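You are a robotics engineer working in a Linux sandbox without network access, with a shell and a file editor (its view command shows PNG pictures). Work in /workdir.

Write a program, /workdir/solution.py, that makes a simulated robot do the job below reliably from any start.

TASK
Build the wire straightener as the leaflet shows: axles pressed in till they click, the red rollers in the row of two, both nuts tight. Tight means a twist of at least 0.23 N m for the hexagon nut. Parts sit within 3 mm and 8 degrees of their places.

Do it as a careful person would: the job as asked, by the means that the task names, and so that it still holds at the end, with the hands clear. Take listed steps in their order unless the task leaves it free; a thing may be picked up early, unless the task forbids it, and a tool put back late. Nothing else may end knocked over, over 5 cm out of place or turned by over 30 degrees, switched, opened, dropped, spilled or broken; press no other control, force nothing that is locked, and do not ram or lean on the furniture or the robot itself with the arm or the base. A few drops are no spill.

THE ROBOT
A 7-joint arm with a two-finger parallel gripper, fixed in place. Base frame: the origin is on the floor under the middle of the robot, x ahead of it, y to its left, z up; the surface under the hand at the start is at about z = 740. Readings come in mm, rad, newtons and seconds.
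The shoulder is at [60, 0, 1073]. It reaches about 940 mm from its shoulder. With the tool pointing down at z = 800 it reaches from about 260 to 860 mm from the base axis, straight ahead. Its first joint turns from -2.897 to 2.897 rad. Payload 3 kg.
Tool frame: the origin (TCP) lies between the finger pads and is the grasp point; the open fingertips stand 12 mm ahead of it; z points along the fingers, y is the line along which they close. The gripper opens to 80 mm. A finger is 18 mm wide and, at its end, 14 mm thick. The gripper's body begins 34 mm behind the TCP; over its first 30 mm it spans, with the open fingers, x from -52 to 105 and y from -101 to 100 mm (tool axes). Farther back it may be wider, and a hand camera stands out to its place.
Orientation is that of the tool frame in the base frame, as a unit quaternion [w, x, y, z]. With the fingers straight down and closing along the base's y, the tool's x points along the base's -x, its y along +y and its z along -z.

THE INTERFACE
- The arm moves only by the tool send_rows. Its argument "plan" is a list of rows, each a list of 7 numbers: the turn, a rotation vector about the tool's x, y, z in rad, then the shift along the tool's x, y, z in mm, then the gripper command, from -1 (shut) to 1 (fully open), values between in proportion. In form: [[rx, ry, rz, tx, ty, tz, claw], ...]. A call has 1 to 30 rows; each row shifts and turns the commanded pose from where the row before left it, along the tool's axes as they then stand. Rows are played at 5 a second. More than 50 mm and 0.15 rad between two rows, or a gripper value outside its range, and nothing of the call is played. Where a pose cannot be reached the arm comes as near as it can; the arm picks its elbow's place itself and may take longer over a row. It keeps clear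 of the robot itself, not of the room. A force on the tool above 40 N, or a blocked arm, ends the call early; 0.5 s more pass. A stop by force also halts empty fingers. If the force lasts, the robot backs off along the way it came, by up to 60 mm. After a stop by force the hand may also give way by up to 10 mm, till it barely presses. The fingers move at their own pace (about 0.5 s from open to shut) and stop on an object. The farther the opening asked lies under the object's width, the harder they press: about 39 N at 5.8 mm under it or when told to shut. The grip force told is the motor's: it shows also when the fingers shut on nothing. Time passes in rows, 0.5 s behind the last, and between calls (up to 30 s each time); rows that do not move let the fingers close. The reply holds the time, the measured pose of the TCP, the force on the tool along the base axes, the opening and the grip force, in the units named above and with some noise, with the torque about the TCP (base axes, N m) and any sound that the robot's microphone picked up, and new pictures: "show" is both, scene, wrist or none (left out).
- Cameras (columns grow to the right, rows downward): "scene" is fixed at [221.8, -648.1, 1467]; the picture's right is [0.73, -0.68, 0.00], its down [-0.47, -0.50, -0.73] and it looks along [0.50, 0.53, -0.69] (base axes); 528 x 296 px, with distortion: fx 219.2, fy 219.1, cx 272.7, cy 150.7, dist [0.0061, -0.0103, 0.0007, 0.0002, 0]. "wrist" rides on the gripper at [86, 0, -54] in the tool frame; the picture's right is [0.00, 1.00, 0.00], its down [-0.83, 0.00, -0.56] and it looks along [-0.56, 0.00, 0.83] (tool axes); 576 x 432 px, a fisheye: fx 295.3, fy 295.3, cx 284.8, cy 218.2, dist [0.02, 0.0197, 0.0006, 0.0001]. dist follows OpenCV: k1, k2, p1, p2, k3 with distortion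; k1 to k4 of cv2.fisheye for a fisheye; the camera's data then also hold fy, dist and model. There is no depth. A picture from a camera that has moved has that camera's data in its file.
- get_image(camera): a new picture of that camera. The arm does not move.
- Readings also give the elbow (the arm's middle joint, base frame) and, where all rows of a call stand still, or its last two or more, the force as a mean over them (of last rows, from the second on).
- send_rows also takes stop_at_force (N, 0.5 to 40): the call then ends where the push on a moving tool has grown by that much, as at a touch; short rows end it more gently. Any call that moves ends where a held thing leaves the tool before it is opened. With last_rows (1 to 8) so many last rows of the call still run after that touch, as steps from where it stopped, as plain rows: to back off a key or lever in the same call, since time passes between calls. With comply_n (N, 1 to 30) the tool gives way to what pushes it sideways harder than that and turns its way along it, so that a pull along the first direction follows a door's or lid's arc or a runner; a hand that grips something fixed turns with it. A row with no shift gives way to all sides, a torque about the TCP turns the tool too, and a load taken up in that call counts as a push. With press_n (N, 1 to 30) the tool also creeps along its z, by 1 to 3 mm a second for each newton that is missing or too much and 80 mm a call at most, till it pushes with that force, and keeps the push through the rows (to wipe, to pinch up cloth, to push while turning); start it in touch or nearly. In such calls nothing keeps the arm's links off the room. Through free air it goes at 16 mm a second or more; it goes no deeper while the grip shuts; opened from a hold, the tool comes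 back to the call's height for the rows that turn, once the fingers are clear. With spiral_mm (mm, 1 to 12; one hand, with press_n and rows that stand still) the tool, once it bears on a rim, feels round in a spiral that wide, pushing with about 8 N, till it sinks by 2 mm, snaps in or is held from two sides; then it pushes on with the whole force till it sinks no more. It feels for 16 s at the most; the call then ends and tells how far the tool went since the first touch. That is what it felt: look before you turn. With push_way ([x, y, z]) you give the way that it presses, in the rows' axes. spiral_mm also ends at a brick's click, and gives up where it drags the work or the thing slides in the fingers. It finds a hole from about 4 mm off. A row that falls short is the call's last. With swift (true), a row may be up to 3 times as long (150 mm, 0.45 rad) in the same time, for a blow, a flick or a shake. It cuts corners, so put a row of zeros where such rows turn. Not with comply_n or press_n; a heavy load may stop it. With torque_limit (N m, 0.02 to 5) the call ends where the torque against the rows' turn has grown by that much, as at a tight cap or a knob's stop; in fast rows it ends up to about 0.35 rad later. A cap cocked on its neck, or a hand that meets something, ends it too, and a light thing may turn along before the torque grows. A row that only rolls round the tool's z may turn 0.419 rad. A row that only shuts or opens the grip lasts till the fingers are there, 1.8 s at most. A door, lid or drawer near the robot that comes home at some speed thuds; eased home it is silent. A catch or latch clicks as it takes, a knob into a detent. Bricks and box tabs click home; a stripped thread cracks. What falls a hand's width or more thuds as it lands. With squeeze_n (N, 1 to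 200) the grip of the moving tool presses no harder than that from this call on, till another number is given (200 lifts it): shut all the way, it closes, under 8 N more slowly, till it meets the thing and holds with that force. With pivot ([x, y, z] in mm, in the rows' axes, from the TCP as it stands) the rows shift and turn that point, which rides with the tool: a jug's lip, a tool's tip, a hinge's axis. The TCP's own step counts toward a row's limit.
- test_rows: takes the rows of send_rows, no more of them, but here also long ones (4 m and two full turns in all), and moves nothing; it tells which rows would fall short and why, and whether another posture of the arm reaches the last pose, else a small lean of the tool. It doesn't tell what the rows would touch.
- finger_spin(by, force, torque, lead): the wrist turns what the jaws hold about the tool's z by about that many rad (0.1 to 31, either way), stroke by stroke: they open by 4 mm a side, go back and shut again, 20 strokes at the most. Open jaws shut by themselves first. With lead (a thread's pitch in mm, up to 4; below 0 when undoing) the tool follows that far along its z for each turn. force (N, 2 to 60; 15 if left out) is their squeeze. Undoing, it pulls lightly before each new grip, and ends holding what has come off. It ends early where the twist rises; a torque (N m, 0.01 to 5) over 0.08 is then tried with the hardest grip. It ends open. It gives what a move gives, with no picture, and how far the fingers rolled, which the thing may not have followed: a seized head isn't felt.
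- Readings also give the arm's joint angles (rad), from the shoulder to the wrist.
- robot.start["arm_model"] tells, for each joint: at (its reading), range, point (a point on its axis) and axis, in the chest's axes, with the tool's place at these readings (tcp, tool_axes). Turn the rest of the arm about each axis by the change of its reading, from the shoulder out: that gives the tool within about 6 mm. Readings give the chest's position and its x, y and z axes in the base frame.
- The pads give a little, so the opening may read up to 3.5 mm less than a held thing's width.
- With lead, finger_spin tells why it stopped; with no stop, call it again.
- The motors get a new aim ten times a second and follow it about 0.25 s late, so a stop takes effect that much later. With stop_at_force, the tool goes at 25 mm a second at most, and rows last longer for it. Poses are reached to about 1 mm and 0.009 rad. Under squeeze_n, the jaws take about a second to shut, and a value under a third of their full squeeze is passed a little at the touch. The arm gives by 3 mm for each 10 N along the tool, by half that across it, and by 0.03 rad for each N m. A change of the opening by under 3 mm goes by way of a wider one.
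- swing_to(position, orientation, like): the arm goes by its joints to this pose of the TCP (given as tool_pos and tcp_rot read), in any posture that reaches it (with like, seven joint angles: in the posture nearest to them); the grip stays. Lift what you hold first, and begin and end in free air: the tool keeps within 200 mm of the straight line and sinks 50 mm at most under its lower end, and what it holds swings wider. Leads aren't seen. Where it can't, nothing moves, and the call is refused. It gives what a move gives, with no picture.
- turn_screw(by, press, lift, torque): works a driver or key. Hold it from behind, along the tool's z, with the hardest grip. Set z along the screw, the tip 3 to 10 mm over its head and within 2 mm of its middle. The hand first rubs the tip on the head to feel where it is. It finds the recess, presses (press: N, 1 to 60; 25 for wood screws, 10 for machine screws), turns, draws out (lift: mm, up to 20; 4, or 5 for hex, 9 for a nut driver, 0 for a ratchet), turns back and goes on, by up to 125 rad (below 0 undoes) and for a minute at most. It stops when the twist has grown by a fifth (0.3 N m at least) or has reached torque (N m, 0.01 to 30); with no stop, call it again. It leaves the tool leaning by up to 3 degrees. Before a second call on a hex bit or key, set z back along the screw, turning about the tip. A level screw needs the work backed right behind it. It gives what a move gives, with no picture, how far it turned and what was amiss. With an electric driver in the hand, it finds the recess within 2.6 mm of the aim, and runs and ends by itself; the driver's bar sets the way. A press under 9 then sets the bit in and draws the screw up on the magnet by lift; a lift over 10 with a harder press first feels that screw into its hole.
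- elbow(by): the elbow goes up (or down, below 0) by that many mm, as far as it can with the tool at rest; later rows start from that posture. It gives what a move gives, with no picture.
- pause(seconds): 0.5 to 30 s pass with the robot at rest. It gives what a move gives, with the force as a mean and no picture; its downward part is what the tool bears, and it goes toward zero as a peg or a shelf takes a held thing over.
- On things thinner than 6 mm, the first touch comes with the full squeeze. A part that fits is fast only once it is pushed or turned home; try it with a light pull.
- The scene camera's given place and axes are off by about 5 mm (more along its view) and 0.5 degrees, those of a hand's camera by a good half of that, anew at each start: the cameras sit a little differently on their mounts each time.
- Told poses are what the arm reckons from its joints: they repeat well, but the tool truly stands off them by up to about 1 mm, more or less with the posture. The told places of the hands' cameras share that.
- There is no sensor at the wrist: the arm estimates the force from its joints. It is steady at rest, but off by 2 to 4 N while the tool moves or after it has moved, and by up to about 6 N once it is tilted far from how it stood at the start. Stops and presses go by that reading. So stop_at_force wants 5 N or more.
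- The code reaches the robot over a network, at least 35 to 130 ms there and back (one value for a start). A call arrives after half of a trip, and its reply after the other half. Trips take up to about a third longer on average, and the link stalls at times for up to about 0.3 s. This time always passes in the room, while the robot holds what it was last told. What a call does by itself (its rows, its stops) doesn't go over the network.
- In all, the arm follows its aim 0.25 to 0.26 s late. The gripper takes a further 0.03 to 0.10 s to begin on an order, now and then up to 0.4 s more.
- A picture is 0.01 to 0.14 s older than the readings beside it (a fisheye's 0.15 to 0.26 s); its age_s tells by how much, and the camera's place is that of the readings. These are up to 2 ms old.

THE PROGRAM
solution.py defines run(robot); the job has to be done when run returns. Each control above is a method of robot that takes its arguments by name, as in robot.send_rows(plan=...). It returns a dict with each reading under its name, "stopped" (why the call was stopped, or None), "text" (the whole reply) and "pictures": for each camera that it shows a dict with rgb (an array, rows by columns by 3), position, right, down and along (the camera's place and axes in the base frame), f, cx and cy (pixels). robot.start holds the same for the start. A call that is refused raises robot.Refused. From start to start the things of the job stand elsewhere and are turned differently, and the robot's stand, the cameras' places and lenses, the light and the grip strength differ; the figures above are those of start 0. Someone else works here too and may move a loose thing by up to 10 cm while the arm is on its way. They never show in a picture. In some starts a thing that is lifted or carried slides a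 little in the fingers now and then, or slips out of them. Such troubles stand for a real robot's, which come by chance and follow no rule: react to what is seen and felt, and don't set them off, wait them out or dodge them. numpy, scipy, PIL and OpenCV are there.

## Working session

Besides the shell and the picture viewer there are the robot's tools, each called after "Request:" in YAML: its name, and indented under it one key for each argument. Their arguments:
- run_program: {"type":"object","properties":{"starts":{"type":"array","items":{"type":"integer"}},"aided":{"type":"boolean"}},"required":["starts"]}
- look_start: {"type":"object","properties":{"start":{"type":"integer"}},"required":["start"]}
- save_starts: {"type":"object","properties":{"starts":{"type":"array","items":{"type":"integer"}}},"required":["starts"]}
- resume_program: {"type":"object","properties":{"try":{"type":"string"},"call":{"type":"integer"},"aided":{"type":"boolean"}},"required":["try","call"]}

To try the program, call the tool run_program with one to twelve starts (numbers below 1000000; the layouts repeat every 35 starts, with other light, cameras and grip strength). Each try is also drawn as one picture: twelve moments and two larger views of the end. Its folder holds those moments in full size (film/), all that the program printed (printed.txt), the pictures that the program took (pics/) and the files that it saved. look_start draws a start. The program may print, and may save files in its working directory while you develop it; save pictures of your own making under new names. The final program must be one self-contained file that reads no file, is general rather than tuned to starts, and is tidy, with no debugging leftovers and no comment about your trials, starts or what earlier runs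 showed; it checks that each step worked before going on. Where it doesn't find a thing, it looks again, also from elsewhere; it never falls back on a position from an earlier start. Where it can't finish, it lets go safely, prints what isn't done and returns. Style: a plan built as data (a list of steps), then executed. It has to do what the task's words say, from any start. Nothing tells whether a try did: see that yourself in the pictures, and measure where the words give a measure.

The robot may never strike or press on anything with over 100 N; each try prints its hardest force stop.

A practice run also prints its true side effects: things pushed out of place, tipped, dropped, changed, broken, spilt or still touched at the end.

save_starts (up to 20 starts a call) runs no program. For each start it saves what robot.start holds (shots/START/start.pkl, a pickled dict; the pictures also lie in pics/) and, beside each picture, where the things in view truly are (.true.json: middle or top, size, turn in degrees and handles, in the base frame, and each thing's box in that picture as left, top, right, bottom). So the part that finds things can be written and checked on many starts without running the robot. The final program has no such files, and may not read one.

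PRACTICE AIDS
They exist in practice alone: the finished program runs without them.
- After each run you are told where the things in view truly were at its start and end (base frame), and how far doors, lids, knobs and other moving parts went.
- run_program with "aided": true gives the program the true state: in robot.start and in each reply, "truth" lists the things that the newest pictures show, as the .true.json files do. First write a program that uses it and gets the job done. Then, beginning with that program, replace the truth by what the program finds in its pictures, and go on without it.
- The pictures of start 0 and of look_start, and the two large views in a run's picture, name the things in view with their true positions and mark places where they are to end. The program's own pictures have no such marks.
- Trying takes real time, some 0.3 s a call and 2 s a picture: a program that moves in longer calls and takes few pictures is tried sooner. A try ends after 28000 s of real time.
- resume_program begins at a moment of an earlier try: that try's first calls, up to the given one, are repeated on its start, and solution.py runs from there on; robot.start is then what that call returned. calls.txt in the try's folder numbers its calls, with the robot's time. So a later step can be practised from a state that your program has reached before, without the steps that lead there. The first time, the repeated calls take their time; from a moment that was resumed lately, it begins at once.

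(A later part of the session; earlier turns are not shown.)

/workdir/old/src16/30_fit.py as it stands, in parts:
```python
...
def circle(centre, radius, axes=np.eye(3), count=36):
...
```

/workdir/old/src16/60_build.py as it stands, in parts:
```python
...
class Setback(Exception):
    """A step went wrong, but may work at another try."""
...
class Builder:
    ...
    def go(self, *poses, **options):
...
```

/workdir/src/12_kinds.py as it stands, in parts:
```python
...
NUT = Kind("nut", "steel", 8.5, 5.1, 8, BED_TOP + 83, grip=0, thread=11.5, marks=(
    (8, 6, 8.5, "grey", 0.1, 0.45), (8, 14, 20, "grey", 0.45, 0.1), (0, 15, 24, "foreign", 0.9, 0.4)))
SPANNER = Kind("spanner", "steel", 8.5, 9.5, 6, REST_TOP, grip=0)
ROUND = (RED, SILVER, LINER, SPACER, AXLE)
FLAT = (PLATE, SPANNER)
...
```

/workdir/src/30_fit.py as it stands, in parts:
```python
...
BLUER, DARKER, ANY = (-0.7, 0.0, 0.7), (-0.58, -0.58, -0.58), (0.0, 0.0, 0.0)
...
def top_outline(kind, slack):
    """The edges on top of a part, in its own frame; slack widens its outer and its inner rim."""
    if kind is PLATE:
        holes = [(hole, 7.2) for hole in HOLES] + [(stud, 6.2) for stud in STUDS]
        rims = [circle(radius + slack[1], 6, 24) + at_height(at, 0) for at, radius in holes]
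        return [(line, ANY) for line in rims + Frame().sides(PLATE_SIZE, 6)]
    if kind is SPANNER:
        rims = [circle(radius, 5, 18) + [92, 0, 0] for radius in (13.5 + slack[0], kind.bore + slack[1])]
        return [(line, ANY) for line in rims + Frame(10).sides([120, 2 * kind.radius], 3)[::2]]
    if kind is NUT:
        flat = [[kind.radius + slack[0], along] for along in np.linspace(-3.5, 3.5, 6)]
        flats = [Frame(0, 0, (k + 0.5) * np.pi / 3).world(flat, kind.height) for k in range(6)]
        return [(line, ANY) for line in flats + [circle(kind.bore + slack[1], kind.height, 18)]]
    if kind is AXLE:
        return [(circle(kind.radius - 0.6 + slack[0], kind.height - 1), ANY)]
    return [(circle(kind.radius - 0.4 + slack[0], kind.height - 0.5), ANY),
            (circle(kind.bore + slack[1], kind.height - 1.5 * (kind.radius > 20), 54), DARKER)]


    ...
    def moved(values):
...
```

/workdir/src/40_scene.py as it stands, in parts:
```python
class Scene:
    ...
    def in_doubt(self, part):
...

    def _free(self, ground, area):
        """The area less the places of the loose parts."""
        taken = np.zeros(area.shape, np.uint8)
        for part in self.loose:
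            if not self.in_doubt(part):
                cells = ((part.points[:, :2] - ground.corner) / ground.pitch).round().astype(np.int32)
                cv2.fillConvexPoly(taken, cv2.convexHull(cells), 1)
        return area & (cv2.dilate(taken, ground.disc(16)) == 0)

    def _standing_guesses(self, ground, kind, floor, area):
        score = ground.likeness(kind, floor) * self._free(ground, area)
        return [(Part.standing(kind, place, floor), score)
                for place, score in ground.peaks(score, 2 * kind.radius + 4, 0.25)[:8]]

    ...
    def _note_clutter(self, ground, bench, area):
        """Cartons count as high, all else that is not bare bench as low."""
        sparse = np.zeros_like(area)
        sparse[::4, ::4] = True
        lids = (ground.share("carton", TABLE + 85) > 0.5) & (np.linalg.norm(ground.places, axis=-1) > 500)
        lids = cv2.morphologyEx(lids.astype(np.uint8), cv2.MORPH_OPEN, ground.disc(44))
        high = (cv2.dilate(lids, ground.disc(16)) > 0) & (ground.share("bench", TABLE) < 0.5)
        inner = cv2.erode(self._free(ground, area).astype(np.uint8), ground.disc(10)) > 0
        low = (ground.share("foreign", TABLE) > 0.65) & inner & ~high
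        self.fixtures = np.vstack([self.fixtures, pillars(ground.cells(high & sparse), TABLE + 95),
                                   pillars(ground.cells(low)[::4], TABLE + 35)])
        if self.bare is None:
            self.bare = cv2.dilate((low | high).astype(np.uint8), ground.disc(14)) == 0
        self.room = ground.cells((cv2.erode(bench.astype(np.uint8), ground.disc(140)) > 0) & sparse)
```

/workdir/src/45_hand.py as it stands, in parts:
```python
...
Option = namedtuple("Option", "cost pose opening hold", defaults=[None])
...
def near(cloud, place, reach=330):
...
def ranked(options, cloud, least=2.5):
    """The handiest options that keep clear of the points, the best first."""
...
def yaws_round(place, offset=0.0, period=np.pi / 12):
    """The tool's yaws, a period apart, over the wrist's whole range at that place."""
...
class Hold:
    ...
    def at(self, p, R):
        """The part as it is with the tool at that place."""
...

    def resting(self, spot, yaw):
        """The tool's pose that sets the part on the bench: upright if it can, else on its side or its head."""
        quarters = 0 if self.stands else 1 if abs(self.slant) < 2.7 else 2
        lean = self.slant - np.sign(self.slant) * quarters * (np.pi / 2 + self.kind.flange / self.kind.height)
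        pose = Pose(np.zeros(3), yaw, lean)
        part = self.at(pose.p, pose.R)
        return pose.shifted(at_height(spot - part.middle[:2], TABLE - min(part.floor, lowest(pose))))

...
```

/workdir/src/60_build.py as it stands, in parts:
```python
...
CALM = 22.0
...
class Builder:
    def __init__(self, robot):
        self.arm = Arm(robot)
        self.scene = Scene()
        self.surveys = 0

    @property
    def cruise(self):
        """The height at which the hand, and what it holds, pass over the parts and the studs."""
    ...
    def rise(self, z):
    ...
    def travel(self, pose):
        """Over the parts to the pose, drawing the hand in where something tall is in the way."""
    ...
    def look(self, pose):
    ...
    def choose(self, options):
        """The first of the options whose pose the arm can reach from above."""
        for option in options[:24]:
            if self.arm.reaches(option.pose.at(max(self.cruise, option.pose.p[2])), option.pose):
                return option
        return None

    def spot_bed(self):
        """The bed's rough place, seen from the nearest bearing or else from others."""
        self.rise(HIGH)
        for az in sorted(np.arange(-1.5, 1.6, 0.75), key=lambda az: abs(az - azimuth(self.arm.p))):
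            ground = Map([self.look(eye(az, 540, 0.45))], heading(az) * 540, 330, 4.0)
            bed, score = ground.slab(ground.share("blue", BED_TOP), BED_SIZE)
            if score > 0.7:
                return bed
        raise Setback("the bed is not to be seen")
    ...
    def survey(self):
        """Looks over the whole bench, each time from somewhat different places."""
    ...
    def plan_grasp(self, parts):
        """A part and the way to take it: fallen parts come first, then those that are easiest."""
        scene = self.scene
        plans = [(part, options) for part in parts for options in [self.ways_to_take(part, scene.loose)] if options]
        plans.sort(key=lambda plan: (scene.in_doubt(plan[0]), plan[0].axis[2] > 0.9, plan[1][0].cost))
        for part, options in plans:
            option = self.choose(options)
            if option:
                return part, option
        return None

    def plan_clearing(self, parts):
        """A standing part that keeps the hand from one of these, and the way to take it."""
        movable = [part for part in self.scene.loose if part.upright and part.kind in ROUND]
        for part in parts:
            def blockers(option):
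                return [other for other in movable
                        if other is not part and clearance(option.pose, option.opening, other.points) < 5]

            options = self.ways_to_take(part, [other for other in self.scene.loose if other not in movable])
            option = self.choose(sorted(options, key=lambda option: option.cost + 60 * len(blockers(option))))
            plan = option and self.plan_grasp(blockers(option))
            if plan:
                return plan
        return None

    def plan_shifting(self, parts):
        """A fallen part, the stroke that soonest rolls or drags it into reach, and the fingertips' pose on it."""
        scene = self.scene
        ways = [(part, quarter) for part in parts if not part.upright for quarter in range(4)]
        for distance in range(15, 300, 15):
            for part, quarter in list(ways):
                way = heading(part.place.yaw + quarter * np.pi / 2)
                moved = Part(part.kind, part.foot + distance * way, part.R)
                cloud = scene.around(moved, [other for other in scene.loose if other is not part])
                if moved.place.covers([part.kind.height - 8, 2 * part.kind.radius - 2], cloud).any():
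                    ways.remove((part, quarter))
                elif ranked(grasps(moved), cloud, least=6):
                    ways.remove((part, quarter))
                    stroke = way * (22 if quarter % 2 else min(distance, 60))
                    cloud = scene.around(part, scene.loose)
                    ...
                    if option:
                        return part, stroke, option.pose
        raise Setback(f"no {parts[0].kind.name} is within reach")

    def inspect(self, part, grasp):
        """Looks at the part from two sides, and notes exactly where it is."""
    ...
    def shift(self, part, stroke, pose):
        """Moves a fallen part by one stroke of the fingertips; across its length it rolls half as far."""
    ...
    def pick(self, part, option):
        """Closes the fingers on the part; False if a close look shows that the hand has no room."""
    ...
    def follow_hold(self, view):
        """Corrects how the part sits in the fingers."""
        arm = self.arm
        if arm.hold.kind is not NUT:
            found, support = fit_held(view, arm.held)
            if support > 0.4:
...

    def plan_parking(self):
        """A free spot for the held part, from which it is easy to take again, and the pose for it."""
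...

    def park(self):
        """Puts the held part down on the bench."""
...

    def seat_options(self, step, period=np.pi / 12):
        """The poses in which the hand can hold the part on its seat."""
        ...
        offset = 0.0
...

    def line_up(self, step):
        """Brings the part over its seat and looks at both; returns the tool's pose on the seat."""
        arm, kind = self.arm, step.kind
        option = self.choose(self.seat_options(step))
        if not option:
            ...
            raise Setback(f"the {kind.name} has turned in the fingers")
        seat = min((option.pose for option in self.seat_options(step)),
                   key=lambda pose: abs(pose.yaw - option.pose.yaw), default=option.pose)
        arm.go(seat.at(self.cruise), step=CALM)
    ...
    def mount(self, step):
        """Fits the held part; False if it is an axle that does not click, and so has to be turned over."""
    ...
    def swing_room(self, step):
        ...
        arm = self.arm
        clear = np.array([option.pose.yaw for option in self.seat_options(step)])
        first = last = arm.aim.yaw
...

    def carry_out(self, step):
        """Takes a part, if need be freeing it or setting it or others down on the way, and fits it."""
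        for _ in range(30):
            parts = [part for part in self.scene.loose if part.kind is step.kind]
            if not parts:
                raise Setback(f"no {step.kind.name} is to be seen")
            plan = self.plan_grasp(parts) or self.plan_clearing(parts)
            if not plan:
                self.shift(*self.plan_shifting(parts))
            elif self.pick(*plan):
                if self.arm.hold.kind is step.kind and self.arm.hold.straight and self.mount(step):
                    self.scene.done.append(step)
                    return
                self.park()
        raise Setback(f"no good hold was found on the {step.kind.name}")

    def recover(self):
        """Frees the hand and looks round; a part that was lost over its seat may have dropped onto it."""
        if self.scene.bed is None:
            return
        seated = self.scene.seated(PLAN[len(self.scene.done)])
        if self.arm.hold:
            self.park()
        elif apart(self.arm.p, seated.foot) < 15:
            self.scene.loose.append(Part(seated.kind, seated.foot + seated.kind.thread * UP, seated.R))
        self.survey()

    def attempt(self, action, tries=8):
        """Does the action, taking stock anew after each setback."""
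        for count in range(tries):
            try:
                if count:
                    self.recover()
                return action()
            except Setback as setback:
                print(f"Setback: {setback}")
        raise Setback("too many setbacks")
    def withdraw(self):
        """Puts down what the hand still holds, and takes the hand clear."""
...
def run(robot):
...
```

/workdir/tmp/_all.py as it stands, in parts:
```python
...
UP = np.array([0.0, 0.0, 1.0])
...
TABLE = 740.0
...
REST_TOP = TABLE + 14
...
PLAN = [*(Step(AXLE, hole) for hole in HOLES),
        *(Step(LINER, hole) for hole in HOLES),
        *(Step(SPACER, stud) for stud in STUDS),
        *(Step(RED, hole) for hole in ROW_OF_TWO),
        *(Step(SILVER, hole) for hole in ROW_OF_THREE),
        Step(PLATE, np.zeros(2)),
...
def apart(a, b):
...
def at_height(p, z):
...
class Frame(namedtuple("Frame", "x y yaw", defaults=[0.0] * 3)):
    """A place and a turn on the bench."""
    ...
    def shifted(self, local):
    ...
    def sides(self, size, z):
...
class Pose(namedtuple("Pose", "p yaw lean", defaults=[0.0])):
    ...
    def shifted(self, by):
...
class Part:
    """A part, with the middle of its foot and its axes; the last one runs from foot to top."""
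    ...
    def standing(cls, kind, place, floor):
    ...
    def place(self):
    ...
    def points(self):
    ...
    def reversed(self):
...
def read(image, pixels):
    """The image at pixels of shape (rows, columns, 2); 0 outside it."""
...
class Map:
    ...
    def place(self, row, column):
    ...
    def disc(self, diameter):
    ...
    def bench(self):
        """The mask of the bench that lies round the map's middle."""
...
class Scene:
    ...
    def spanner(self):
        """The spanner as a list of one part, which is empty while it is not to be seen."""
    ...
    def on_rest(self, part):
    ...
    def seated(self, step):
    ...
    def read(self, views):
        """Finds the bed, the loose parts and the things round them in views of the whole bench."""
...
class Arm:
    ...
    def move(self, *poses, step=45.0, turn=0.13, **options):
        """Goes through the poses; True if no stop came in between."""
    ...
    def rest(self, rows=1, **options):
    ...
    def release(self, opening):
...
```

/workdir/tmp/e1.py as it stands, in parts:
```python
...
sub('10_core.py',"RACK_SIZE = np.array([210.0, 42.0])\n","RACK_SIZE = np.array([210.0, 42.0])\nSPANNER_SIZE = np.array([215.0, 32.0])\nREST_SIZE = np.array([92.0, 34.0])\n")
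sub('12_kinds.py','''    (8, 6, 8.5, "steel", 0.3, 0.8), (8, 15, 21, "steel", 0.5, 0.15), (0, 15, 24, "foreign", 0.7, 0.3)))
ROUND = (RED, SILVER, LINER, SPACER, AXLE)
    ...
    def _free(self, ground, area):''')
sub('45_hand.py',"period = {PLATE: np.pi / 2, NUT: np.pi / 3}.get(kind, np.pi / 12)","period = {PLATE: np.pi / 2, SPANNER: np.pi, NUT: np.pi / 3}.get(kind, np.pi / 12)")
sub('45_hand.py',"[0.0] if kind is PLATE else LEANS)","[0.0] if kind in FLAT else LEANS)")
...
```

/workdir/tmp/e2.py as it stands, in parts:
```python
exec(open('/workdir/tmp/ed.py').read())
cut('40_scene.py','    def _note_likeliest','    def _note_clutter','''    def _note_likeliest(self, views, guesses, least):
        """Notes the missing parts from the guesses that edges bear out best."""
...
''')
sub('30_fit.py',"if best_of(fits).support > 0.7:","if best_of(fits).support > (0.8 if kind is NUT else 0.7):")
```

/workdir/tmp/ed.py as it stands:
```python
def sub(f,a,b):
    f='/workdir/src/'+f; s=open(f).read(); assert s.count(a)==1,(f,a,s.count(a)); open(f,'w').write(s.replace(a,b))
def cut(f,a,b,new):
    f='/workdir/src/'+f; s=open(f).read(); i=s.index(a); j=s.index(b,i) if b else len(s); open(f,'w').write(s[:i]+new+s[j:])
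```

View /workdir/tmp/a.png

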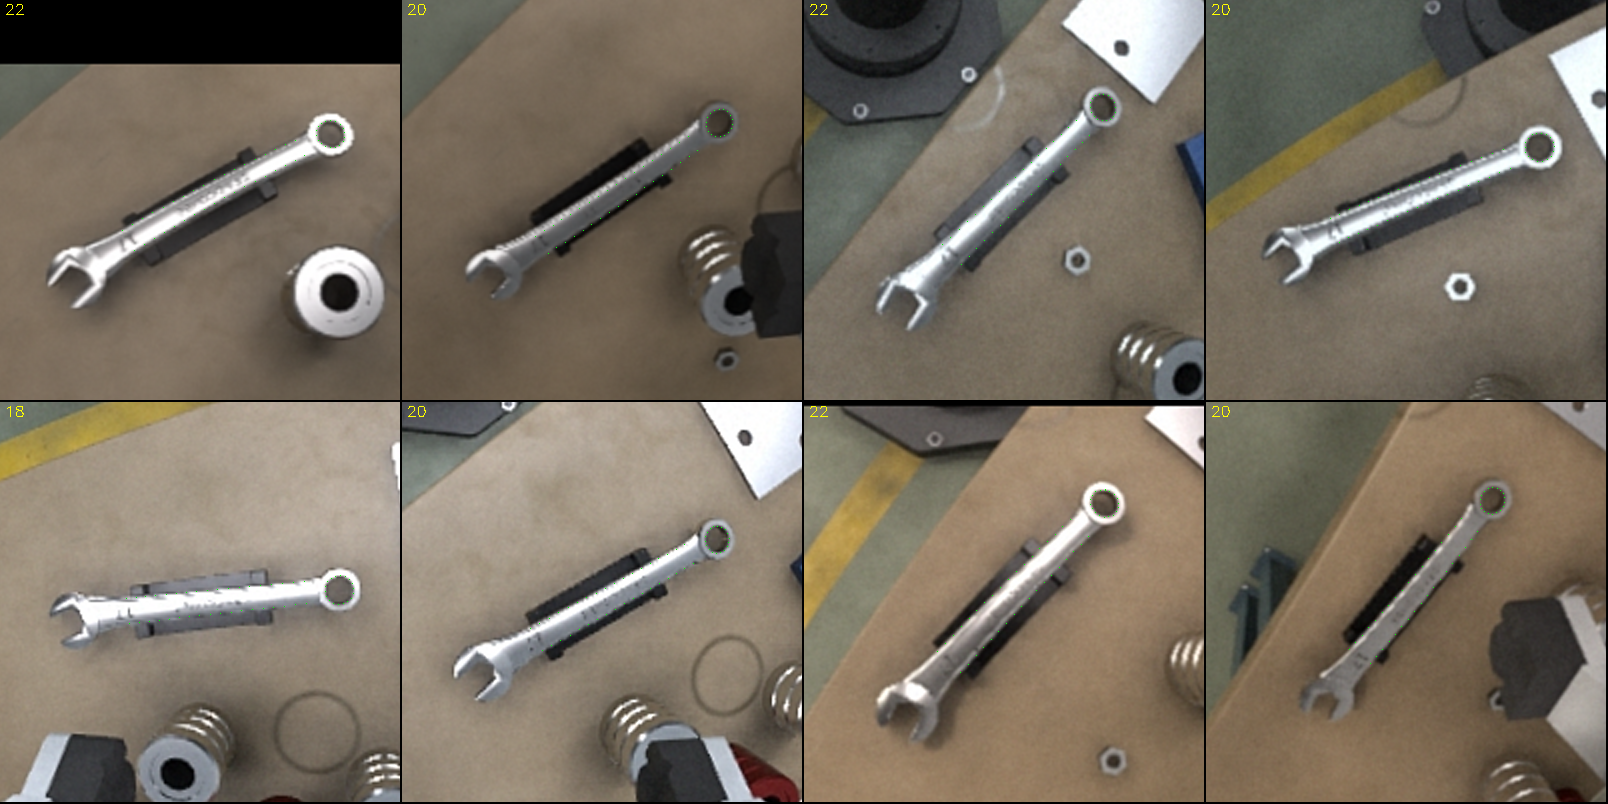

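```bash
cd /workdir; cat > tmp/e3.py <<'E'
exec(open('/workdir/tmp/ed.py').read())
sub('12_kinds.py','"steel", 8.5, 9.5, 6,','"steel", 8.3, 9.2, 8,')
sub('30_fit.py','''        rims = [circle(radius, 5, 18) + [92, 0, 0] for radius in (13.5 + slack[0], kind.bore + slack[1])]
        return [(line, ANY) for line in rims + Frame(10).sides([120, 2 * kind.radius], 3)[::2]]
''','''        shank = Frame(10).sides([120, 2 * kind.radius], 4)[::2]
        return [(line, ANY) for line in [*shank, circle(kind.bore + slack[1], kind.height) + [92, 0, 0]]]
''')
sub('60_build.py','''        self.surveys = 0

''','''        self.surveys = 0
        self.searches = 0

''')
sub('60_build.py','''        movable = [part for part in self.scene.loose if part.upright and part.kind in ROUND]
''','''        movable = [part for part in self.scene.loose if part.upright and part.kind in (*ROUND, SPANNER)]
''')
sub('60_build.py','''        raise Setback(f"no {parts[0].kind.name} is within reach")
''','''        return None

    def plan_uncovering(self, kind):
        """The way to take the spanner off its rest, if searches for a part have been in vain: it may lie under it."""
        self.searches += 1
        plan = self.searches > 2 and self.plan_grasp([part for part in self.scene.spanner if self.scene.on_rest(part)])
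        if not plan:
            raise Setback(f"no {kind.name} is to be seen within reach")
        return plan
''')
sub('60_build.py','if arm.hold.kind is not NUT:','if arm.hold.kind not in (NUT, SPANNER):')
cut('60_build.py','    def park(self):','    def seat_options','''    def set_down(self, pose, floor):
        """Lowers the held part onto that floor by feel, and lets go."""
        arm = self.arm
        arm.go(pose.at(self.cruise), pose.shifted(15 * UP), step=CALM)
        arm.move(pose.shifted(-5 * UP), step=3, stop_at_force=6)
        part = arm.held
        arm.release(arm.hold.width + 16)
        rested = (Part.standing if part.upright else Part.lying)(part.kind, part.place, floor)
        self.scene.loose.append(rested.reversed() if part.inverted else rested)
        self.rise(self.cruise)

    def park(self):
        """Puts the held part down on the bench."""
        self.rise(self.cruise)
        spot, pose = self.plan_parking()
        self.follow_hold(self.look(pose.at(self.cruise)))
        self.set_down(self.arm.hold.resting(spot, pose.yaw), TABLE)

''')
cut('60_build.py','    def carry_out(self, step):','    def recover','''    def carry_out(self, step):
        """Takes a part, if need be freeing it or setting it or others down on the way, and fits it."""
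        for _ in range(30):
            parts = [part for part in self.scene.loose if part.kind is step.kind]
            plan = self.plan_grasp(parts) or self.plan_clearing(parts)
            stroke = not plan and self.plan_shifting(parts)
            if stroke:
                self.shift(*stroke)
                continue
            if not plan:
                self.scene.doubted += parts
            if self.pick(*(plan or self.plan_uncovering(step.kind))):
                if self.arm.hold.kind is step.kind and self.arm.hold.straight and self.mount(step):
                    self.scene.done.append(step)
                    self.searches = 0
                    return
                self.park()
        raise Setback(f"no good hold was found on the {step.kind.name}")

    def put_back(self):
        """Lays the spanner on its rest again, if it had to be moved."""
        arm, scene = self.arm, self.scene
        while not all(map(scene.on_rest, scene.spanner)):
            plan = self.plan_grasp(scene.spanner)
            if not plan or not self.pick(*plan):
                raise Setback("the spanner is out of reach")
            foot = at_height(scene.rest, REST_TOP)
            yaws = yaws_round(foot, arm.hold.yaw_for(scene.rest.yaw), 2 * np.pi)
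            option = self.choose(ranked([Option(0, arm.hold.pose(foot, yaw), 34) for yaw in yaws], scene.cloud(scene.loose), 0.5))
            if not option:
                raise Setback("the spanner's rest is out of reach")
            self.travel(option.pose.at(self.cruise))
            self.set_down(option.pose, REST_TOP)
            self.inspect(scene.spanner[0], option.pose)

''')
sub('45_hand.py','''    def resting(self''','''    def yaw_for(self, yaw):
        """The tool's yaw that gives the part this one."""
        pose = self.pose(np.zeros(3), 0.0)
        return yaw - self.at(pose.p, pose.R).place.yaw

    def resting(self''')
cut('60_build.py','    def seat_options','    def line_up','''    def seat_options(self, target):
        """The poses in which the hand can hold its part where the target is."""
        hold = self.arm.hold
        turns = (hold.yaw_for(target.place.yaw), 2 * np.pi) if hold.kind in FLAT else ()
        options = [Option(0, hold.pose(target.foot, yaw), hold.width + 12) for yaw in yaws_round(target.foot, *turns)]
        cloud = near(self.scene.cloud(self.scene.loose), target.foot)
        beside = np.linalg.norm(cloud[:, :2] - target.foot[:2], axis=1) > 13
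        return ranked(options, cloud[beside & (cloud[:, 2] > target.floor + 1)], least=0.5)

''')
sub('60_build.py','''        arm, kind = self.arm, step.kind
        option = self.choose(self.seat_options(step))''','''        arm, kind = self.arm, step.kind
        option = self.choose(self.seat_options(self.scene.seated(step)))''')
sub('60_build.py','''for option in self.seat_options(step)),
''','''for option in self.seat_options(self.scene.seated(step))),
''')
sub('60_build.py','''for option in self.seat_options(step)])''','''for option in self.seat_options(self.scene.seated(step))])''')
sub('60_build.py','''            foot = at_height(scene.rest, REST_TOP)
            yaws = yaws_round(foot, arm.hold.yaw_for(scene.rest.yaw), 2 * np.pi)
            option = self.choose(ranked([Option(0, arm.hold.pose(foot, yaw), 34) for yaw in yaws], scene.cloud(scene.loose), 0.5))
''','''            option = self.choose(self.seat_options(Part.standing(SPANNER, scene.rest, REST_TOP)))
''')
sub('60_build.py','''        arm, scene = self.arm, self.scene
        while not all''','''        scene = self.scene
        while not all''')
E
python3 tmp/e3.py; grep -n "def recover" -A60 src/60_build.py
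```

```text
427:    def recover(self):
428-        """Frees the hand and looks round; a part that was lost over its seat may have dropped onto it."""
429-        if self.scene.bed is None:
430-            return
431-        seated = self.scene.seated(PLAN[len(self.scene.done)])
432-        if self.arm.hold:
433-            self.park()
434-        elif apart(self.arm.p, seated.foot) < 15:
435-            self.scene.loose.append(Part(seated.kind, seated.foot + seated.kind.thread * UP, seated.R))
436-        self.survey()
437-
438-    def attempt(self, action, tries=8):
439-        """Does the action, taking stock anew after each setback."""
440-        for count in range(tries):
441-            try:
442-                if count:
443-                    self.recover()
444-                return action()
445-            except Setback as setback:
446-                print(f"Setback: {setback}")
447-        raise Setback("too many setbacks")
448-
449-    def withdraw(self):
450-        """Puts down what the hand still holds, and takes the hand clear."""
451-        try:
452-            if self.arm.hold:
453-                self.park()
454-            self.rise(self.cruise)
455-            self.travel(eye(azimuth(self.arm.p), 440, 0.5))
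456-        except Setback as setback:
457-            print(f"The hand could not withdraw: {setback}")
458-
459-
460-def run(robot):
461-    builder = Builder(robot)
462-    try:
463-        builder.attempt(builder.prepare, tries=3)
464-        builder.attempt(builder.make_room)
465-        for step in PLAN:
466-            builder.attempt(partial(builder.carry_out, step))
467-    except Setback:
468-        print("Not done:", ", ".join(step.kind.name for step in PLAN[len(builder.scene.done):]))
469-    builder.withdraw()
```

```bash
cd /workdir; cat > tmp/e4.py <<'E'
exec(open('/workdir/tmp/ed.py').read())
cut('60_build.py','    def put_back(self):','    def withdraw','''    def put_back(self):
        """Lays the spanner on its rest again, if it had to be moved."""
        scene = self.scene
        if scene.rest is None or any(map(scene.on_rest, scene.spanner)):
            return
        plan = self.plan_grasp(scene.spanner)
        if not plan or not self.pick(*plan):
            raise Setback("the spanner is not to be seen within reach")
        option = self.choose(self.seat_options(Part.standing(SPANNER, scene.rest, REST_TOP)))
        if not option:
            raise Setback("the hand cannot bring the spanner to its rest")
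        self.travel(option.pose.at(self.cruise))
        self.set_down(option.pose, REST_TOP)
        self.inspect(scene.spanner[0], option.pose)

    def recover(self):
        """Frees the hand and looks round; a part that was lost over its seat may have dropped onto it."""
        scene = self.scene
        if scene.bed is None:
            return
        if self.arm.hold:
            self.park()
        for seated in map(scene.seated, PLAN[len(scene.done):][:1]):
            if apart(self.arm.p, seated.foot) < 15:
                scene.loose.append(Part(seated.kind, seated.foot + seated.kind.thread * UP, seated.R))
        self.survey()

    def attempt(self, action, tries):
        """Does the action, taking stock anew after each setback; False if it keeps failing."""
        for _ in range(tries):
            try:
                if self.set_back:
                    self.recover()
                action()
                self.set_back = False
                return True
            except Setback as setback:
                self.set_back = True
                print(f"Setback: {setback}")
        return False

''')
cut('60_build.py','def run(robot):',None,'''def run(robot):
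    builder = Builder(robot)
    if builder.attempt(builder.prepare, tries=3):
        builder.attempt(builder.make_room, tries=4)
        for step in PLAN:
            if not builder.attempt(partial(builder.carry_out, step), tries=10):
                break
        if not builder.attempt(builder.put_back, tries=4):
            print("Not done: the spanner is not back on its rest")
    for step in PLAN[len(builder.scene.done):]:
        print(f"Not done: {step.kind.name} at {step.seat} on the bed")
    builder.withdraw()
''')
sub('60_build.py','''        self.searches = 0

''','''        self.searches = 0
        self.set_back = False

''')
cut('40_scene.py','    def _free(self, ground, area):','    def _standing_guesses','''    def _free(self, ground, area, doubted_too=False):
        """The area less the places of the loose parts."""
        taken = np.zeros(area.shape, np.uint8)
        for part in self.loose:
            if doubted_too or not self.in_doubt(part):
                cells = ((part.points[:, :2] - ground.corner) / ground.pitch).round().astype(np.int32)
                cv2.fillConvexPoly(taken, cv2.convexHull(cells), 1)
        return area & (cv2.dilate(taken, ground.disc(16)) == 0)

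''')
sub('40_scene.py','cv2.erode(self._free(ground, area).astype','cv2.erode(self._free(ground, area, doubted_too=True).astype')
E
python3 tmp/e4.py; python3 tmp/lg.py 025_start12 455 480 | cut -c1-230
```

```text
#455 t712.3 grip n1  p[568.6, 64.6, 857.8] F[-0.3, -0.2, 0.0] Mz0.0 o28.1 g0.1
#456 t715.7 roll n14  p[569.9, 61.1, 856.7] F[0.2, 0.8, -0.1] Mz0.2 o28.1 g0.1
#457 t716.7 grip n1  p[569.8, 62.8, 857.2] F[1.8, 2.8, -0.7] Mz0.17 o16.4 g33.7
#458 t717.5 take_anew n1  p[569.9, 62.7, 857.2] F[-0.4, 3.1, 4.5] Mz0.17 o16.4 g33.7
#459 t720.5 roll n12  p[567.6, 64.7, 856.1] F[-9.0, 11.2, 4.2] Mz-0.08 o16.4 g34.3
#460 t721.4 roll n2  p[568.5, 64.4, 856.3] F[-5.4, 8.4, 3.7] Mz-0.06 o16.4 g34.2
#461 t722.8 grip n1  p[568.5, 64.4, 856.3] F[-1.5, -0.2, 0.6] Mz-0.04 o28.5 g0.1
#462 t726.2 roll n14  p[569.3, 60.6, 854.9] F[0.5, 1.0, -0.2] Mz0.03 o28.5 g0.0
#463 t727.2 grip n1  p[569.6, 62.8, 855.0] F[0.7, 5.0, -0.1] Mz0.01 o16.4 g34.1
#464 t728.0 take_anew n1  p[569.6, 62.8, 855.0] F[1.6, 5.7, 1.7] Mz0.01 o16.4 g33.8
#465 t731.0 roll n12  p[567.6, 64.4, 853.8] F[-3.4, 9.2, 2.0] Mz0.04 o16.4 g34.0
#466 t732.0 roll n2  p[568.6, 64.3, 853.7] F[-6.1, 8.4, 2.7] Mz0.1 o16.4 g33.8
#467 t733.4 grip n1  p[568.5, 64.3, 853.7] F[-1.0, -0.4, 0.1] Mz0.12 o28.5 g0.1
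#468 t736.8 roll n14  p[569.3, 60.3, 853.3] F[-0.8, 1.2, 0.3] Mz-0.1 o28.5 g0.0
#469 t737.7 grip n1  p[569.4, 62.9, 854.1] F[-1.3, 4.5, 0.3] Mz-0.06 o16.4 g33.7
#470 t738.5 take_anew n1  p[569.4, 62.9, 854.1] F[-1.6, 4.5, 2.9] Mz-0.06 o16.4 g34.6
#471 t741.5 roll n12  p[567.7, 58.9, 853.5] F[-8.7, -0.2, 1.3] Mz0.29 o17.6 g34.0
#472 t742.6 roll n2  p[566.4, 60.8, 853.3] F[-10.8, 2.3, 2.1] Mz0.11 o18.3 g34.1
#473 t744.0 grip n1  p[566.3, 60.8, 853.3] F[0.7, -0.2, -0.2] Mz0.13 o28.1 g0.1
#474 t747.6 roll n14  p[568.7, 60.9, 853.2] F[1.0, -1.1, -0.3] Mz0.03 o28.1 g0.1 stopped in row 14: the force on the tool passed its limit at 40 N (the readings are from after the stop)
#475 t748.6 grip n1  p[568.8, 62.8, 853.2] F[-0.4, 3.5, 0.1] Mz0.02 o17.9 g33.4
#476 t749.4 take_anew n1  p[568.8, 62.8, 853.2] F[-1.1, 0.9, -0.6] Mz-0.1 o17.9 g34.0
#477 t752.6 roll n12  p[567.3, 62.0, 853.5] F[-5.8, -0.7, -0.7] Mz0.22 o17.9 g34.3
#478 t753.5 roll n2  p[567.9, 63.5, 853.3] F[-2.8, 0.7, 0.6] Mz-0.09 o17.9 g33.5
#479 t754.5 grip n1  p[568.9, 61.6, 853.3] F[-0.6, 0.1, 0.0] Mz-0.01 o28.1 g0.1
#480 t757.9 roll n14  p[568.6, 62.3, 853.2] F[0.6, 1.0, 0.5] Mz0.04 o28.1 g0.1
```

```bash
cd /workdir; for r in runs/01[5-9]* runs/02[0-5]*; do echo -n "$(basename $r): "; grep -E "tighten|roll<" $r/log.txt | grep -oE " g[0-9.]+" | tr -d ' g' | sort -n | awk '{a[NR]=$1} END{printf "%s | ", a[int(NR*0.8)]}'; done; echo; python3 tmp/lg.py 025_start14 0 2000 'SETBACK|^pick|^park' | cut -c1-200 | head -30
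```

```text
015_start1:  | 015_start2:  | 016_start1:  | 016_start3:  | 016_start4:  | 016_start5:  | 016_start6:  | 016_start7:  | 017_start0:  | 018_start8: 31.2 | 018_start9: 37.0 | 019_start8:  | 020_start8:  | 021_start2:  | 021_start3:  | 022_start2: 31.1 | 022_start3: 30.1 | 023_start0:  | 024_start8:  | 024_start9: 37.2 | 025_start10: 27.1 | 025_start11: 40.1 | 025_start12: 34.2 | 025_start13: 25.3 | 025_start14: 41.2 | 025_start8:  | 
pick [ axle@(232.7,695.3,0.0) [7.43 Pose([234.3, 693.9, 826.0],1.83,0.00) 30.00 Hold(axle,[0.0, 0.0, 82.0],-0.000)]] -> True Hold(axle,[0.44, 0.0, 82.7],-0.000)
pick [ axle@(260.9,664.7,0.0) [7.50 Pose([261.3, 663.0, 826.0],1.83,0.00) 30.00 Hold(axle,[0.0, 0.0, 82.0],-0.000)]] -> True Hold(axle,[0.37, 0.0, 82.1],-0.000)
pick [ axle@(289.6,634.1,0.0) [7.58 Pose([289.9, 632.5, 826.0],1.83,0.00) 30.00 Hold(axle,[0.0, 0.0, 82.0],-0.000)]] -> True Hold(axle,[0.45, 0.0, 82.0],-0.000)
pick [ axle@(320.1,602.8,0.0) [8.81 Pose([317.7, 600.9, 826.0],-0.26,0.00) 30.00 Hold(axle,[0.0, 0.0, 82.0],-0.000)]] -> True Hold(axle,[0.53, 0.0, 82.4],-0.000)
pick [ axle@(347.3,572.5,0.0) [6.75 Pose([348.1, 571.5, 826.0],1.05,0.00) 30.00 Hold(axle,[0.0, 0.0, 82.0],-0.000)]] -> True Hold(axle,[-0.1, 0.0, 82.1],-0.000)
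pick [ bronze liner@(192.6,477.2,0.0) [6.68 Pose([192.9, 477.5, 800.0],1.31,0.00) 38.00 Hold(bronze liner,[0.0, 0.0, 60.0],-0.000)]] -> True Hold(bronze liner,[-0.03, 0.0, 59.8],-0.000)
pick [ bronze liner@(92.6,670.1,0.0) [6.74 Pose([92.9, 671.5, 800.0],1.57,0.00) 38.00 Hold(bronze liner,[0.0, 0.0, 60.0],-0.000)]] -> True Hold(bronze liner,[-0.12, 0.0, 59.1],-0.000)
pick [ bronze liner@(148.7,441.4,0.0) [6.76 Pose([148.9, 441.5, 800.0],1.31,0.00) 38.00 Hold(bronze liner,[0.0, 0.0, 60.0],-0.000)]] -> True Hold(bronze liner,[-0.01, 0.0, 57.7],-0.000)
pick [ bronze liner@(264.4,227.9,0.0) [6.85 Pose([262.9, 227.5, 800.0],0.79,0.00) 38.00 Hold(bronze liner,[0.0, 0.0, 60.0],-0.000)]] -> True Hold(bronze liner,[-0.14, 0.0, 59.3],-0.000)
pick [ bronze liner@(251.4,516.8,0.0) [7.60 Pose([252.9, 515.5, 800.0],1.83,0.00) 38.00 Hold(bronze liner,[0.0, 0.0, 60.0],-0.000)]] -> True Hold(bronze liner,[-0.25, 0.0, 58.9],-0.000)
SETBACK the bronze liner slipped out of the fingers
SETBACK no bronze liner is within reach
pick [ bronze liner@(292.8,550.9,-140.2)ax-0.079 [35.52 Pose([273.6, 541.8, 755.9],0.59,-0.50) 38.00 Hold(bronze liner,[-53.27, 0.0, 28.91],1.150)]] -> True Hold(bronze liner,[-47.63, -0.0, 25.95],1.1
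park [] -> None  cpu1.1
SETBACK the bronze liner is not where it seemed to be
pick [ bronze liner@(49.9,695.1,176.6)ax-0.079 [25.35 Pose([50.3, 694.7, 755.9],-0.06,-0.50) 38.00 Hold(bronze liner,[-33.33, 0.0, 18.01],1.150)]] -> True Hold(bronze liner,[-32.74, -0.0, 18.04],1.150
park [] -> None
pick [ bronze liner@(-26.6,621.0,0.1) [6.85 Pose([-26.0, 620.5, 800.0],1.83,0.00) 38.00 Hold(bronze liner,[0.0, 0.0, 60.0],-0.000)]] -> True Hold(bronze liner,[-0.65, 0.0, 59.7],-0.000)
pick [ spacer tube@(115.1,572.3,0.0) [6.81 Pose([114.9, 571.5, 810.0],1.57,0.00) 42.00 Hold(spacer tube,[0.0, 0.0, 70.0],-0.000)]] -> True Hold(spacer tube,[-0.58, 0.0, 68.9],-0.000)
pick [ spacer tube@(219.3,394.4,0.0) [6.85 Pose([218.9, 393.5, 810.0],1.31,0.00) 42.00 Hold(spacer tube,[0.0, 0.0, 70.0],-0.000)]] -> True Hold(spacer tube,[-0.28, 0.0, 68.3],-0.000)
pick [ red roller@(782.1,186.1,0.0) [6.68 Pose([780.9, 185.5, 796.0],0.26,0.00) 70.00 Hold(red roller,[0.0, 0.0, 56.0],-0.000)]] -> True Hold(red roller,[-0.62, 0.0, 55.1],-0.000)
pick [ red roller@(722.4,60.9,0.0) [6.81 Pose([720.9, 61.5, 796.0],0.00,0.00) 70.00 Hold(red roller,[0.0, 0.0, 56.0],-0.000)]] -> True Hold(red roller,[0.38, 0.0, 55.1],-0.000)
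pick [ silver roller@(587.9,149.6,0.0) [6.69 Pose([586.9, 149.5, 796.0],0.26,0.00) 70.00 Hold(silver roller,[0.0, 0.0, 56.0],-0.000)]] -> True Hold(silver roller,[0.3, 0.0, 54.7],-0.000)
pick [ silver roller@(670.7,194.2,0.0) [6.74 Pose([668.9, 193.5, 796.0],0.26,0.00) 70.00 Hold(silver roller,[0.0, 0.0, 56.0],-0.000)]] -> True Hold(silver roller,[-0.29, 0.0, 55.6],-0.000)
pick [ silver roller@(685.5,-45.3,0.0) [6.78 Pose([684.5, -45.7, 796.0],0.00,0.00) 70.00 Hold(silver roller,[0.0, 0.0, 56.0],-0.000)]] -> True Hold(silver roller,[-0.51, 0.0, 56.3],-0.000)
pick [ top plate@(349.8,265.1,-48.1) [6.70 Pose([347.9, 264.5, 760.0],0.72,0.00) 78.00 Hold(top plate,[0.0, 0.0, 20.0],-0.000)]] -> True Hold(top plate,[-0.2, 0.0, 18.6],-0.000)
pick [ nut@(391.1,93.8,16.3) [7.08 Pose([390.9, 93.5, 752.8],0.00,0.00) 35.00 Hold(nut,[0.0, 0.0, 12.8],-0.000)]] -> True Hold(nut,[-0.82, 0.0, 12.6],-0.000)
pick [ nut@(630.4,260.8,7.0) [20.34 Pose([628.9, 259.5, 752.8],3.14,0.00) 35.00 Hold(nut,[0.0, 0.0, 12.8],-0.000)]] -> True Hold(nut,[0.39, 0.0, 12.5],-0.000)grep: runs/017_start0/log.txt: No such file or directory
grep: runs/019_start8/log.txt: No such file or directory
grep: runs/020_start8/log.txt: No such file or directory
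```

```bash
cd /workdir; for r in 025_start13 025_start10 025_start14; do echo $r; grep -E "tighten|roll<screw" runs/$r/log.txt | tail -28 | sed -E 's/ p\[[^]]*\]//; s/<[a-z_]+<[a-z_]+//; s/ t[0-9.]+//' | awk '{$1="";printf "%s;",$0} END{print ""}' | sed -E 's/F\[[^]]*\]//g; s/  +/ /g'; done; grep -E "tighten" runs/025_start13/log.txt | tail -20 | head -3
```

```text
025_start13
 roll n2 Mz0.11 o16.6 g24.7; roll n10 Mz-0.09 o16.6 g24.9; roll n2 Mz-0.04 o16.6 g24.7; roll n10 Mz-0.21 o16.3 g25.0; roll n2 Mz0.04 o16.3 g25.3; roll n10 Mz-0.1 o18.2 g25.1; roll n2 Mz-0.29 o17.8 g25.4; roll n10 Mz0.18 o18.5 g25.2; roll n2 Mz-0.03 o18.0 g25.5; roll n1 Mz-0.18 o17.5 g24.8; roll n1 Mz-0.36 o17.3 g24.7; roll n1 Mz-0.13 o16.6 g25.3; roll n1 Mz0.23 o16.8 g25.7; tighten n25 Mz0.11 o16.8 g24.7; roll n1 Mz0.22 o17.0 g25.1; tighten n25 Mz-0.02 o17.0 g25.1; roll n1 Mz0.12 o17.5 g25.0; tighten n25 Mz0.09 o17.5 g25.1; roll n1 Mz0.04 o18.0 g25.2; tighten n25 Mz0.01 o18.0 g24.5; roll n1 Mz-0.04 o18.2 g24.7; roll n1 Mz0.03 o18.5 g25.0; roll n1 Mz0.01 o18.7 g25.2; roll n1 Mz0.0 o18.7 g25.3; roll n1 Mz0.07 o18.7 g25.1; roll n1 Mz0.13 o18.7 g25.4; roll n1 Mz0.07 o18.5 g25.1; roll n1 Mz-0.08 o18.2 g25.0;
025_start10
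 roll n12 Mz0.36 o16.1 g27.0; roll n2 Mz0.16 o16.1 g26.9; roll n12 Mz0.24 o16.1 g26.7; roll n2 Mz0.12 o16.1 g26.6; roll n12 Mz0.25 o16.1 g27.1; roll n2 Mz0.31 o16.1 g27.0; roll n12 Mz0.06 o18.0 g27.1; roll n2 Mz0.59 o17.7 g27.0; roll n12 Mz0.19 o18.3 g27.2; roll n2 Mz0.43 o17.7 g26.9; roll n1 Mz0.32 o18.3 g26.8; roll n1 Mz0.34 o18.6 g27.2; roll n1 Mz0.28 o18.6 g27.0; roll n1 Mz0.24 o18.9 g26.9; roll n1 Mz0.27 o18.9 g27.5; roll n1 Mz0.21 o18.6 g27.2; roll n1 Mz0.33 o18.6 g27.6; roll n1 Mz0.13 o18.3 g27.1; roll n1 Mz0.0 o17.7 g27.0; roll n1 Mz0.05 o17.4 g27.1; roll n1 Mz-0.08 o16.7 g27.0; roll n1 Mz0.3 o16.4 g27.5; roll n1 Mz0.74 o16.7 g27.4; tighten n25 Mz0.57 o16.7 g26.4; roll n1 Mz0.54 o17.1 g26.8; tighten n25 Mz0.39 o17.1 g26.5; roll n1 Mz0.36 o17.7 g26.9; tighten n25 Mz0.25 o17.7 g27.1;
025_start14
 roll n12 Mz0.0 o15.8 g41.3; roll n2 Mz-0.17 o15.8 g41.2; roll n12 Mz-0.03 o15.8 g41.0; roll n2 Mz0.11 o15.8 g40.5; roll n12 Mz-0.01 o15.8 g40.3; roll n2 Mz0.08 o15.8 g41.0; roll n12 Mz0.1 o17.3 g40.5; roll n2 Mz0.13 o18.0 g41.2; roll n12 Mz0.34 o16.9 g41.3; roll n2 Mz-0.15 o18.0 g40.9; roll n1 Mz0.19 o18.0 g40.6; roll n1 Mz0.09 o17.6 g40.9; roll n1 Mz0.03 o17.3 g41.4; roll n1 Mz-0.34 o16.9 g40.9; roll n1 Mz0.15 o16.6 g40.5; roll n1 Mz0.39 o16.6 g41.2; roll n1 Mz0.55 o16.9 g40.7; tighten n25 Mz0.39 o16.9 g40.5; roll n1 Mz0.46 o17.3 g41.1; tighten n25 Mz0.47 o17.3 g40.9; roll n1 Mz0.53 o17.6 g40.3; tighten n25 Mz0.26 o17.6 g41.0; roll n1 Mz0.44 o18.0 g40.9; roll n1 Mz0.4 o18.4 g40.7; roll n1 Mz0.33 o18.4 g40.7; roll n1 Mz0.22 o18.7 g41.0; roll n1 Mz0.13 o18.7 g41.4; roll n1 Mz0.03 o18.4 g40.5;
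  #496 t755.7 roll<tighten<screw_down n1  p[350.6, 447.3, 853.4] F[2.8, 0.9, 2.1] Mz-0.12 o18.2 g25.2 
  #731 t1122.4 roll<tighten<screw_down n1  p[532.2, 265.8, 853.9] F[2.2, -0.2, 1.0] Mz-0.18 o17.5 g24.8 
  #732 t1123.1 roll<tighten<screw_down n1  p[532.1, 265.8, 853.9] F[2.6, 1.2, 0.9] Mz-0.36 o17.3 g24.7 
```

```bash
cd /workdir; ls dev; cat dev/f1.py | head -30; python3 tmp/lg.py 025_start13 690 760 | cut -c1-150 | grep -vE "take_anew|grip n1" | head -40; tail -3 runs/025_start13/calls.txt; sed -n 712,716p runs/025_start13/calls.txt | cut -c1-200
```

```text
base.py
cam.py
drop.py
e1.py
e2.py
e3.py
e4.py
e5.py
e6.py
e7.py
e8.py
e9.py
f1.py
hook.py
n1.py
n2.py
off.py
prep.py


_run = run
def run(robot):
    if abs(robot.start['tool_pos'][0] - 371.3) > 0.2 or abs(robot.start['tool_pos'][1] - 418.7) > 0.2: return _run(robot)
    b = Builder(robot); arm = b.arm
    b.attempt(b.prepare, tries=3)
    def axles(): return [p for p in b.scene.loose if p.kind is AXLE]
    try:
        b.pick(*b.plan_grasp(axles())); b.rise(b.cruise)
        arm.hold = Hold(arm.held.reversed(), arm.p, arm.R)
        b.park(); b.pick(*b.plan_grasp(axles())); b.park()
        part = b.scene.loose[-1]
        b.inspect(part, Pose(part.middle, azimuth(part.middle)))
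        for quarter in (1, 3, 0, 2):
            way = heading(part.place.yaw + quarter * np.pi / 2); before = part.middle
            option = b.choose(ranked(touches(part, way), b.scene.around(part, b.scene.loose), least=1.5))
            try: b.shift(part, way * (22 if quarter % 2 else 40), option.pose)
            except Setback as s: print('SB', s); b.scene.doubted.clear()
            print(quarter, _f(way), _f(part.middle - before), _f(part))
        for k in range(2):
            b.pick(*b.plan_grasp([b.scene.loose[-1]])); b.park()
            if b.scene.loose[-1].upright: break
        b.scene.loose = [p for p in b.scene.loose[:-1] if p.kind is not AXLE] + b.scene.loose[-1:]
    except Setback as s: print('SB', s); b.recover()
    try: b.attempt(partial(b.carry_out, PLAN[0]), tries=2)
    except Setback as s: print('SB', s)
    b.withdraw()
#690 t1058.7 roll n2  p[533.5, 265.4, 859.4] F[9.0, 0.3, 1.6] Mz-0.11 o16.3 g25.2
#692 t1062.8 roll n11  p[531.1, 266.5, 858.7] F[1.6, 0.0, -0.5] Mz-0.17 o28.3 g0.1
#695 t1067.2 roll n10  p[533.3, 266.2, 858.3] F[8.5, -0.9, 2.6] Mz0.06 o16.3 g25.3
#696 t1068.1 roll n2  p[533.2, 265.9, 858.3] F[10.9, -1.7, 1.6] Mz-0.1 o16.3 g24.6
#698 t1072.8 roll n11  p[530.7, 266.6, 857.8] F[1.8, 0.7, 0.2] Mz-0.07 o28.3 g0.1
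#701 t1077.0 roll n10  p[533.7, 266.2, 856.8] F[11.5, 1.8, -0.3] Mz-0.08 o16.6 g24.7
#702 t1078.1 roll n2  p[533.5, 265.7, 856.7] F[10.6, -0.3, 0.8] Mz0.11 o16.6 g24.7
#704 t1082.6 roll n11  p[530.9, 266.4, 856.9] F[1.2, 1.2, 1.7] Mz-0.02 o28.6 g0.1
#707 t1086.8 roll n10  p[533.4, 266.1, 856.0] F[10.4, 2.1, -0.2] Mz-0.09 o16.6 g24.9
#708 t1087.8 roll n2  p[533.1, 265.7, 855.9] F[11.3, -1.8, 1.2] Mz-0.04 o16.6 g24.7
#710 t1092.4 roll n11  p[530.5, 266.4, 856.1] F[1.8, 0.8, 0.7] Mz-0.1 o28.6 g0.0
#713 t1096.6 roll n10  p[533.7, 266.1, 855.4] F[12.1, 0.7, 0.6] Mz-0.21 o16.3 g25.0
#714 t1097.8 roll n2  p[533.6, 265.4, 855.4] F[9.9, -0.9, 2.1] Mz0.04 o16.3 g25.3
#716 t1101.9 roll n11  p[530.6, 266.4, 855.4] F[2.1, 0.7, 0.5] Mz-0.09 o28.3 g0.1
#719 t1106.1 roll n10  p[531.1, 266.1, 855.0] F[4.4, -2.0, 4.2] Mz-0.1 o18.2 g25.1
#720 t1107.1 roll n2  p[530.0, 267.5, 855.3] F[2.7, 2.4, 2.4] Mz-0.29 o17.8 g25.4
#722 t1110.8 roll n11  p[530.7, 267.0, 853.9] F[2.4, 0.9, -0.3] Mz-0.07 o27.6 g0.1
#725 t1115.0 roll n10  p[531.8, 266.2, 853.7] F[4.5, -1.1, -0.2] Mz0.18 o18.5 g25.2
#726 t1115.9 roll n2  p[531.2, 266.7, 853.4] F[1.1, -2.0, 1.5] Mz-0.03 o18.0 g25.5
#728 t1119.9 roll n11  p[531.5, 266.6, 853.8] F[1.7, 1.3, 0.0] Mz0.04 o27.8 g0.0
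#731 t1122.4 roll n1  p[532.2, 265.8, 853.9] F[2.2, -0.2, 1.0] Mz-0.18 o17.5 g24.8
#732 t1123.1 roll n1  p[532.1, 265.8, 853.9] F[2.6, 1.2, 0.9] Mz-0.36 o17.3 g24.7
#733 t1123.9 roll n1  p[532.1, 265.8, 853.9] F[1.9, 2.0, 1.1] Mz-0.13 o16.6 g25.3
#734 t1124.6 roll n1  p[532.0, 265.7, 853.9] F[2.2, 1.3, 2.0] Mz0.23 o16.8 g25.7
#735 t1130.2 tighten n25  p[532.0, 265.8, 853.9] F[1.4, 0.4, 2.5] Mz0.11 o16.8 g24.7
#736 t1130.9 roll n1  p[532.0, 265.8, 853.9] F[1.7, -0.4, 2.0] Mz0.22 o17.0 g25.1
#737 t1136.5 tighten n25  p[532.0, 265.8, 853.9] F[2.3, 0.4, 1.3] Mz-0.02 o17.0 g25.1
#738 t1137.2 roll n1  p[532.0, 265.8, 853.9] F[1.7, 0.1, 1.0] Mz0.12 o17.5 g25.0
#739 t1142.8 tighten n25  p[532.0, 265.8, 853.8] F[0.8, 0.7, 0.9] Mz0.09 o17.5 g25.1
#740 t1143.5 roll n1  p[532.0, 265.9, 853.8] F[1.7, 0.5, 0.8] Mz0.04 o18.0 g25.2
#741 t1149.0 tighten n25  p[532.0, 265.9, 853.8] F[1.4, -0.1, 0.9] Mz0.01 o18.0 g24.5
#742 t1149.8 roll n1  p[532.0, 265.9, 853.8] F[2.1, 0.1, 0.7] Mz-0.04 o18.2 g24.7
#743 t1150.5 roll n1  p[532.0, 266.0, 853.8] F[2.6, 0.9, 0.1] Mz0.03 o18.5 g25.0
#744 t1151.3 roll n1  p[532.1, 266.0, 853.8] F[1.7, 1.1, 1.2] Mz0.01 o18.7 g25.2
#745 t1152.0 roll n1  p[532.0, 266.0, 853.8] F[2.2, 2.1, 0.4] Mz0.0 o18.7 g25.3
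#746 t1152.8 roll n1  p[532.1, 266.1, 853.8] F[2.4, 1.4, -0.3] Mz0.07 o18.7 g25.1
#747 t1153.5 roll n1  p[532.0, 266.1, 853.8] F[1.2, 1.9, -0.7] Mz0.13 o18.7 g25.4
#748 t1154.3 roll n1  p[532.0, 266.1, 853.8] F[1.8, 1.7, 0.5] Mz0.07 o18.5 g25.1
#749 t1155.0 roll n1  p[532.0, 266.2, 853.8] F[1.9, 2.0, 1.8] Mz-0.08 o18.2 g25.0
carry_out [ [nut [128.0, 0.0]]] -> None  cpu2.3
750 1156.0 s send_rows
751 1157.1 s send_rows
752 1161.5 s send_rows
712 1094.0 s send_rows
713 1096.6 s send_rows
714 1097.8 s send_rows
715 1099.1 s send_rows
716 1101.9 s send_rows
```

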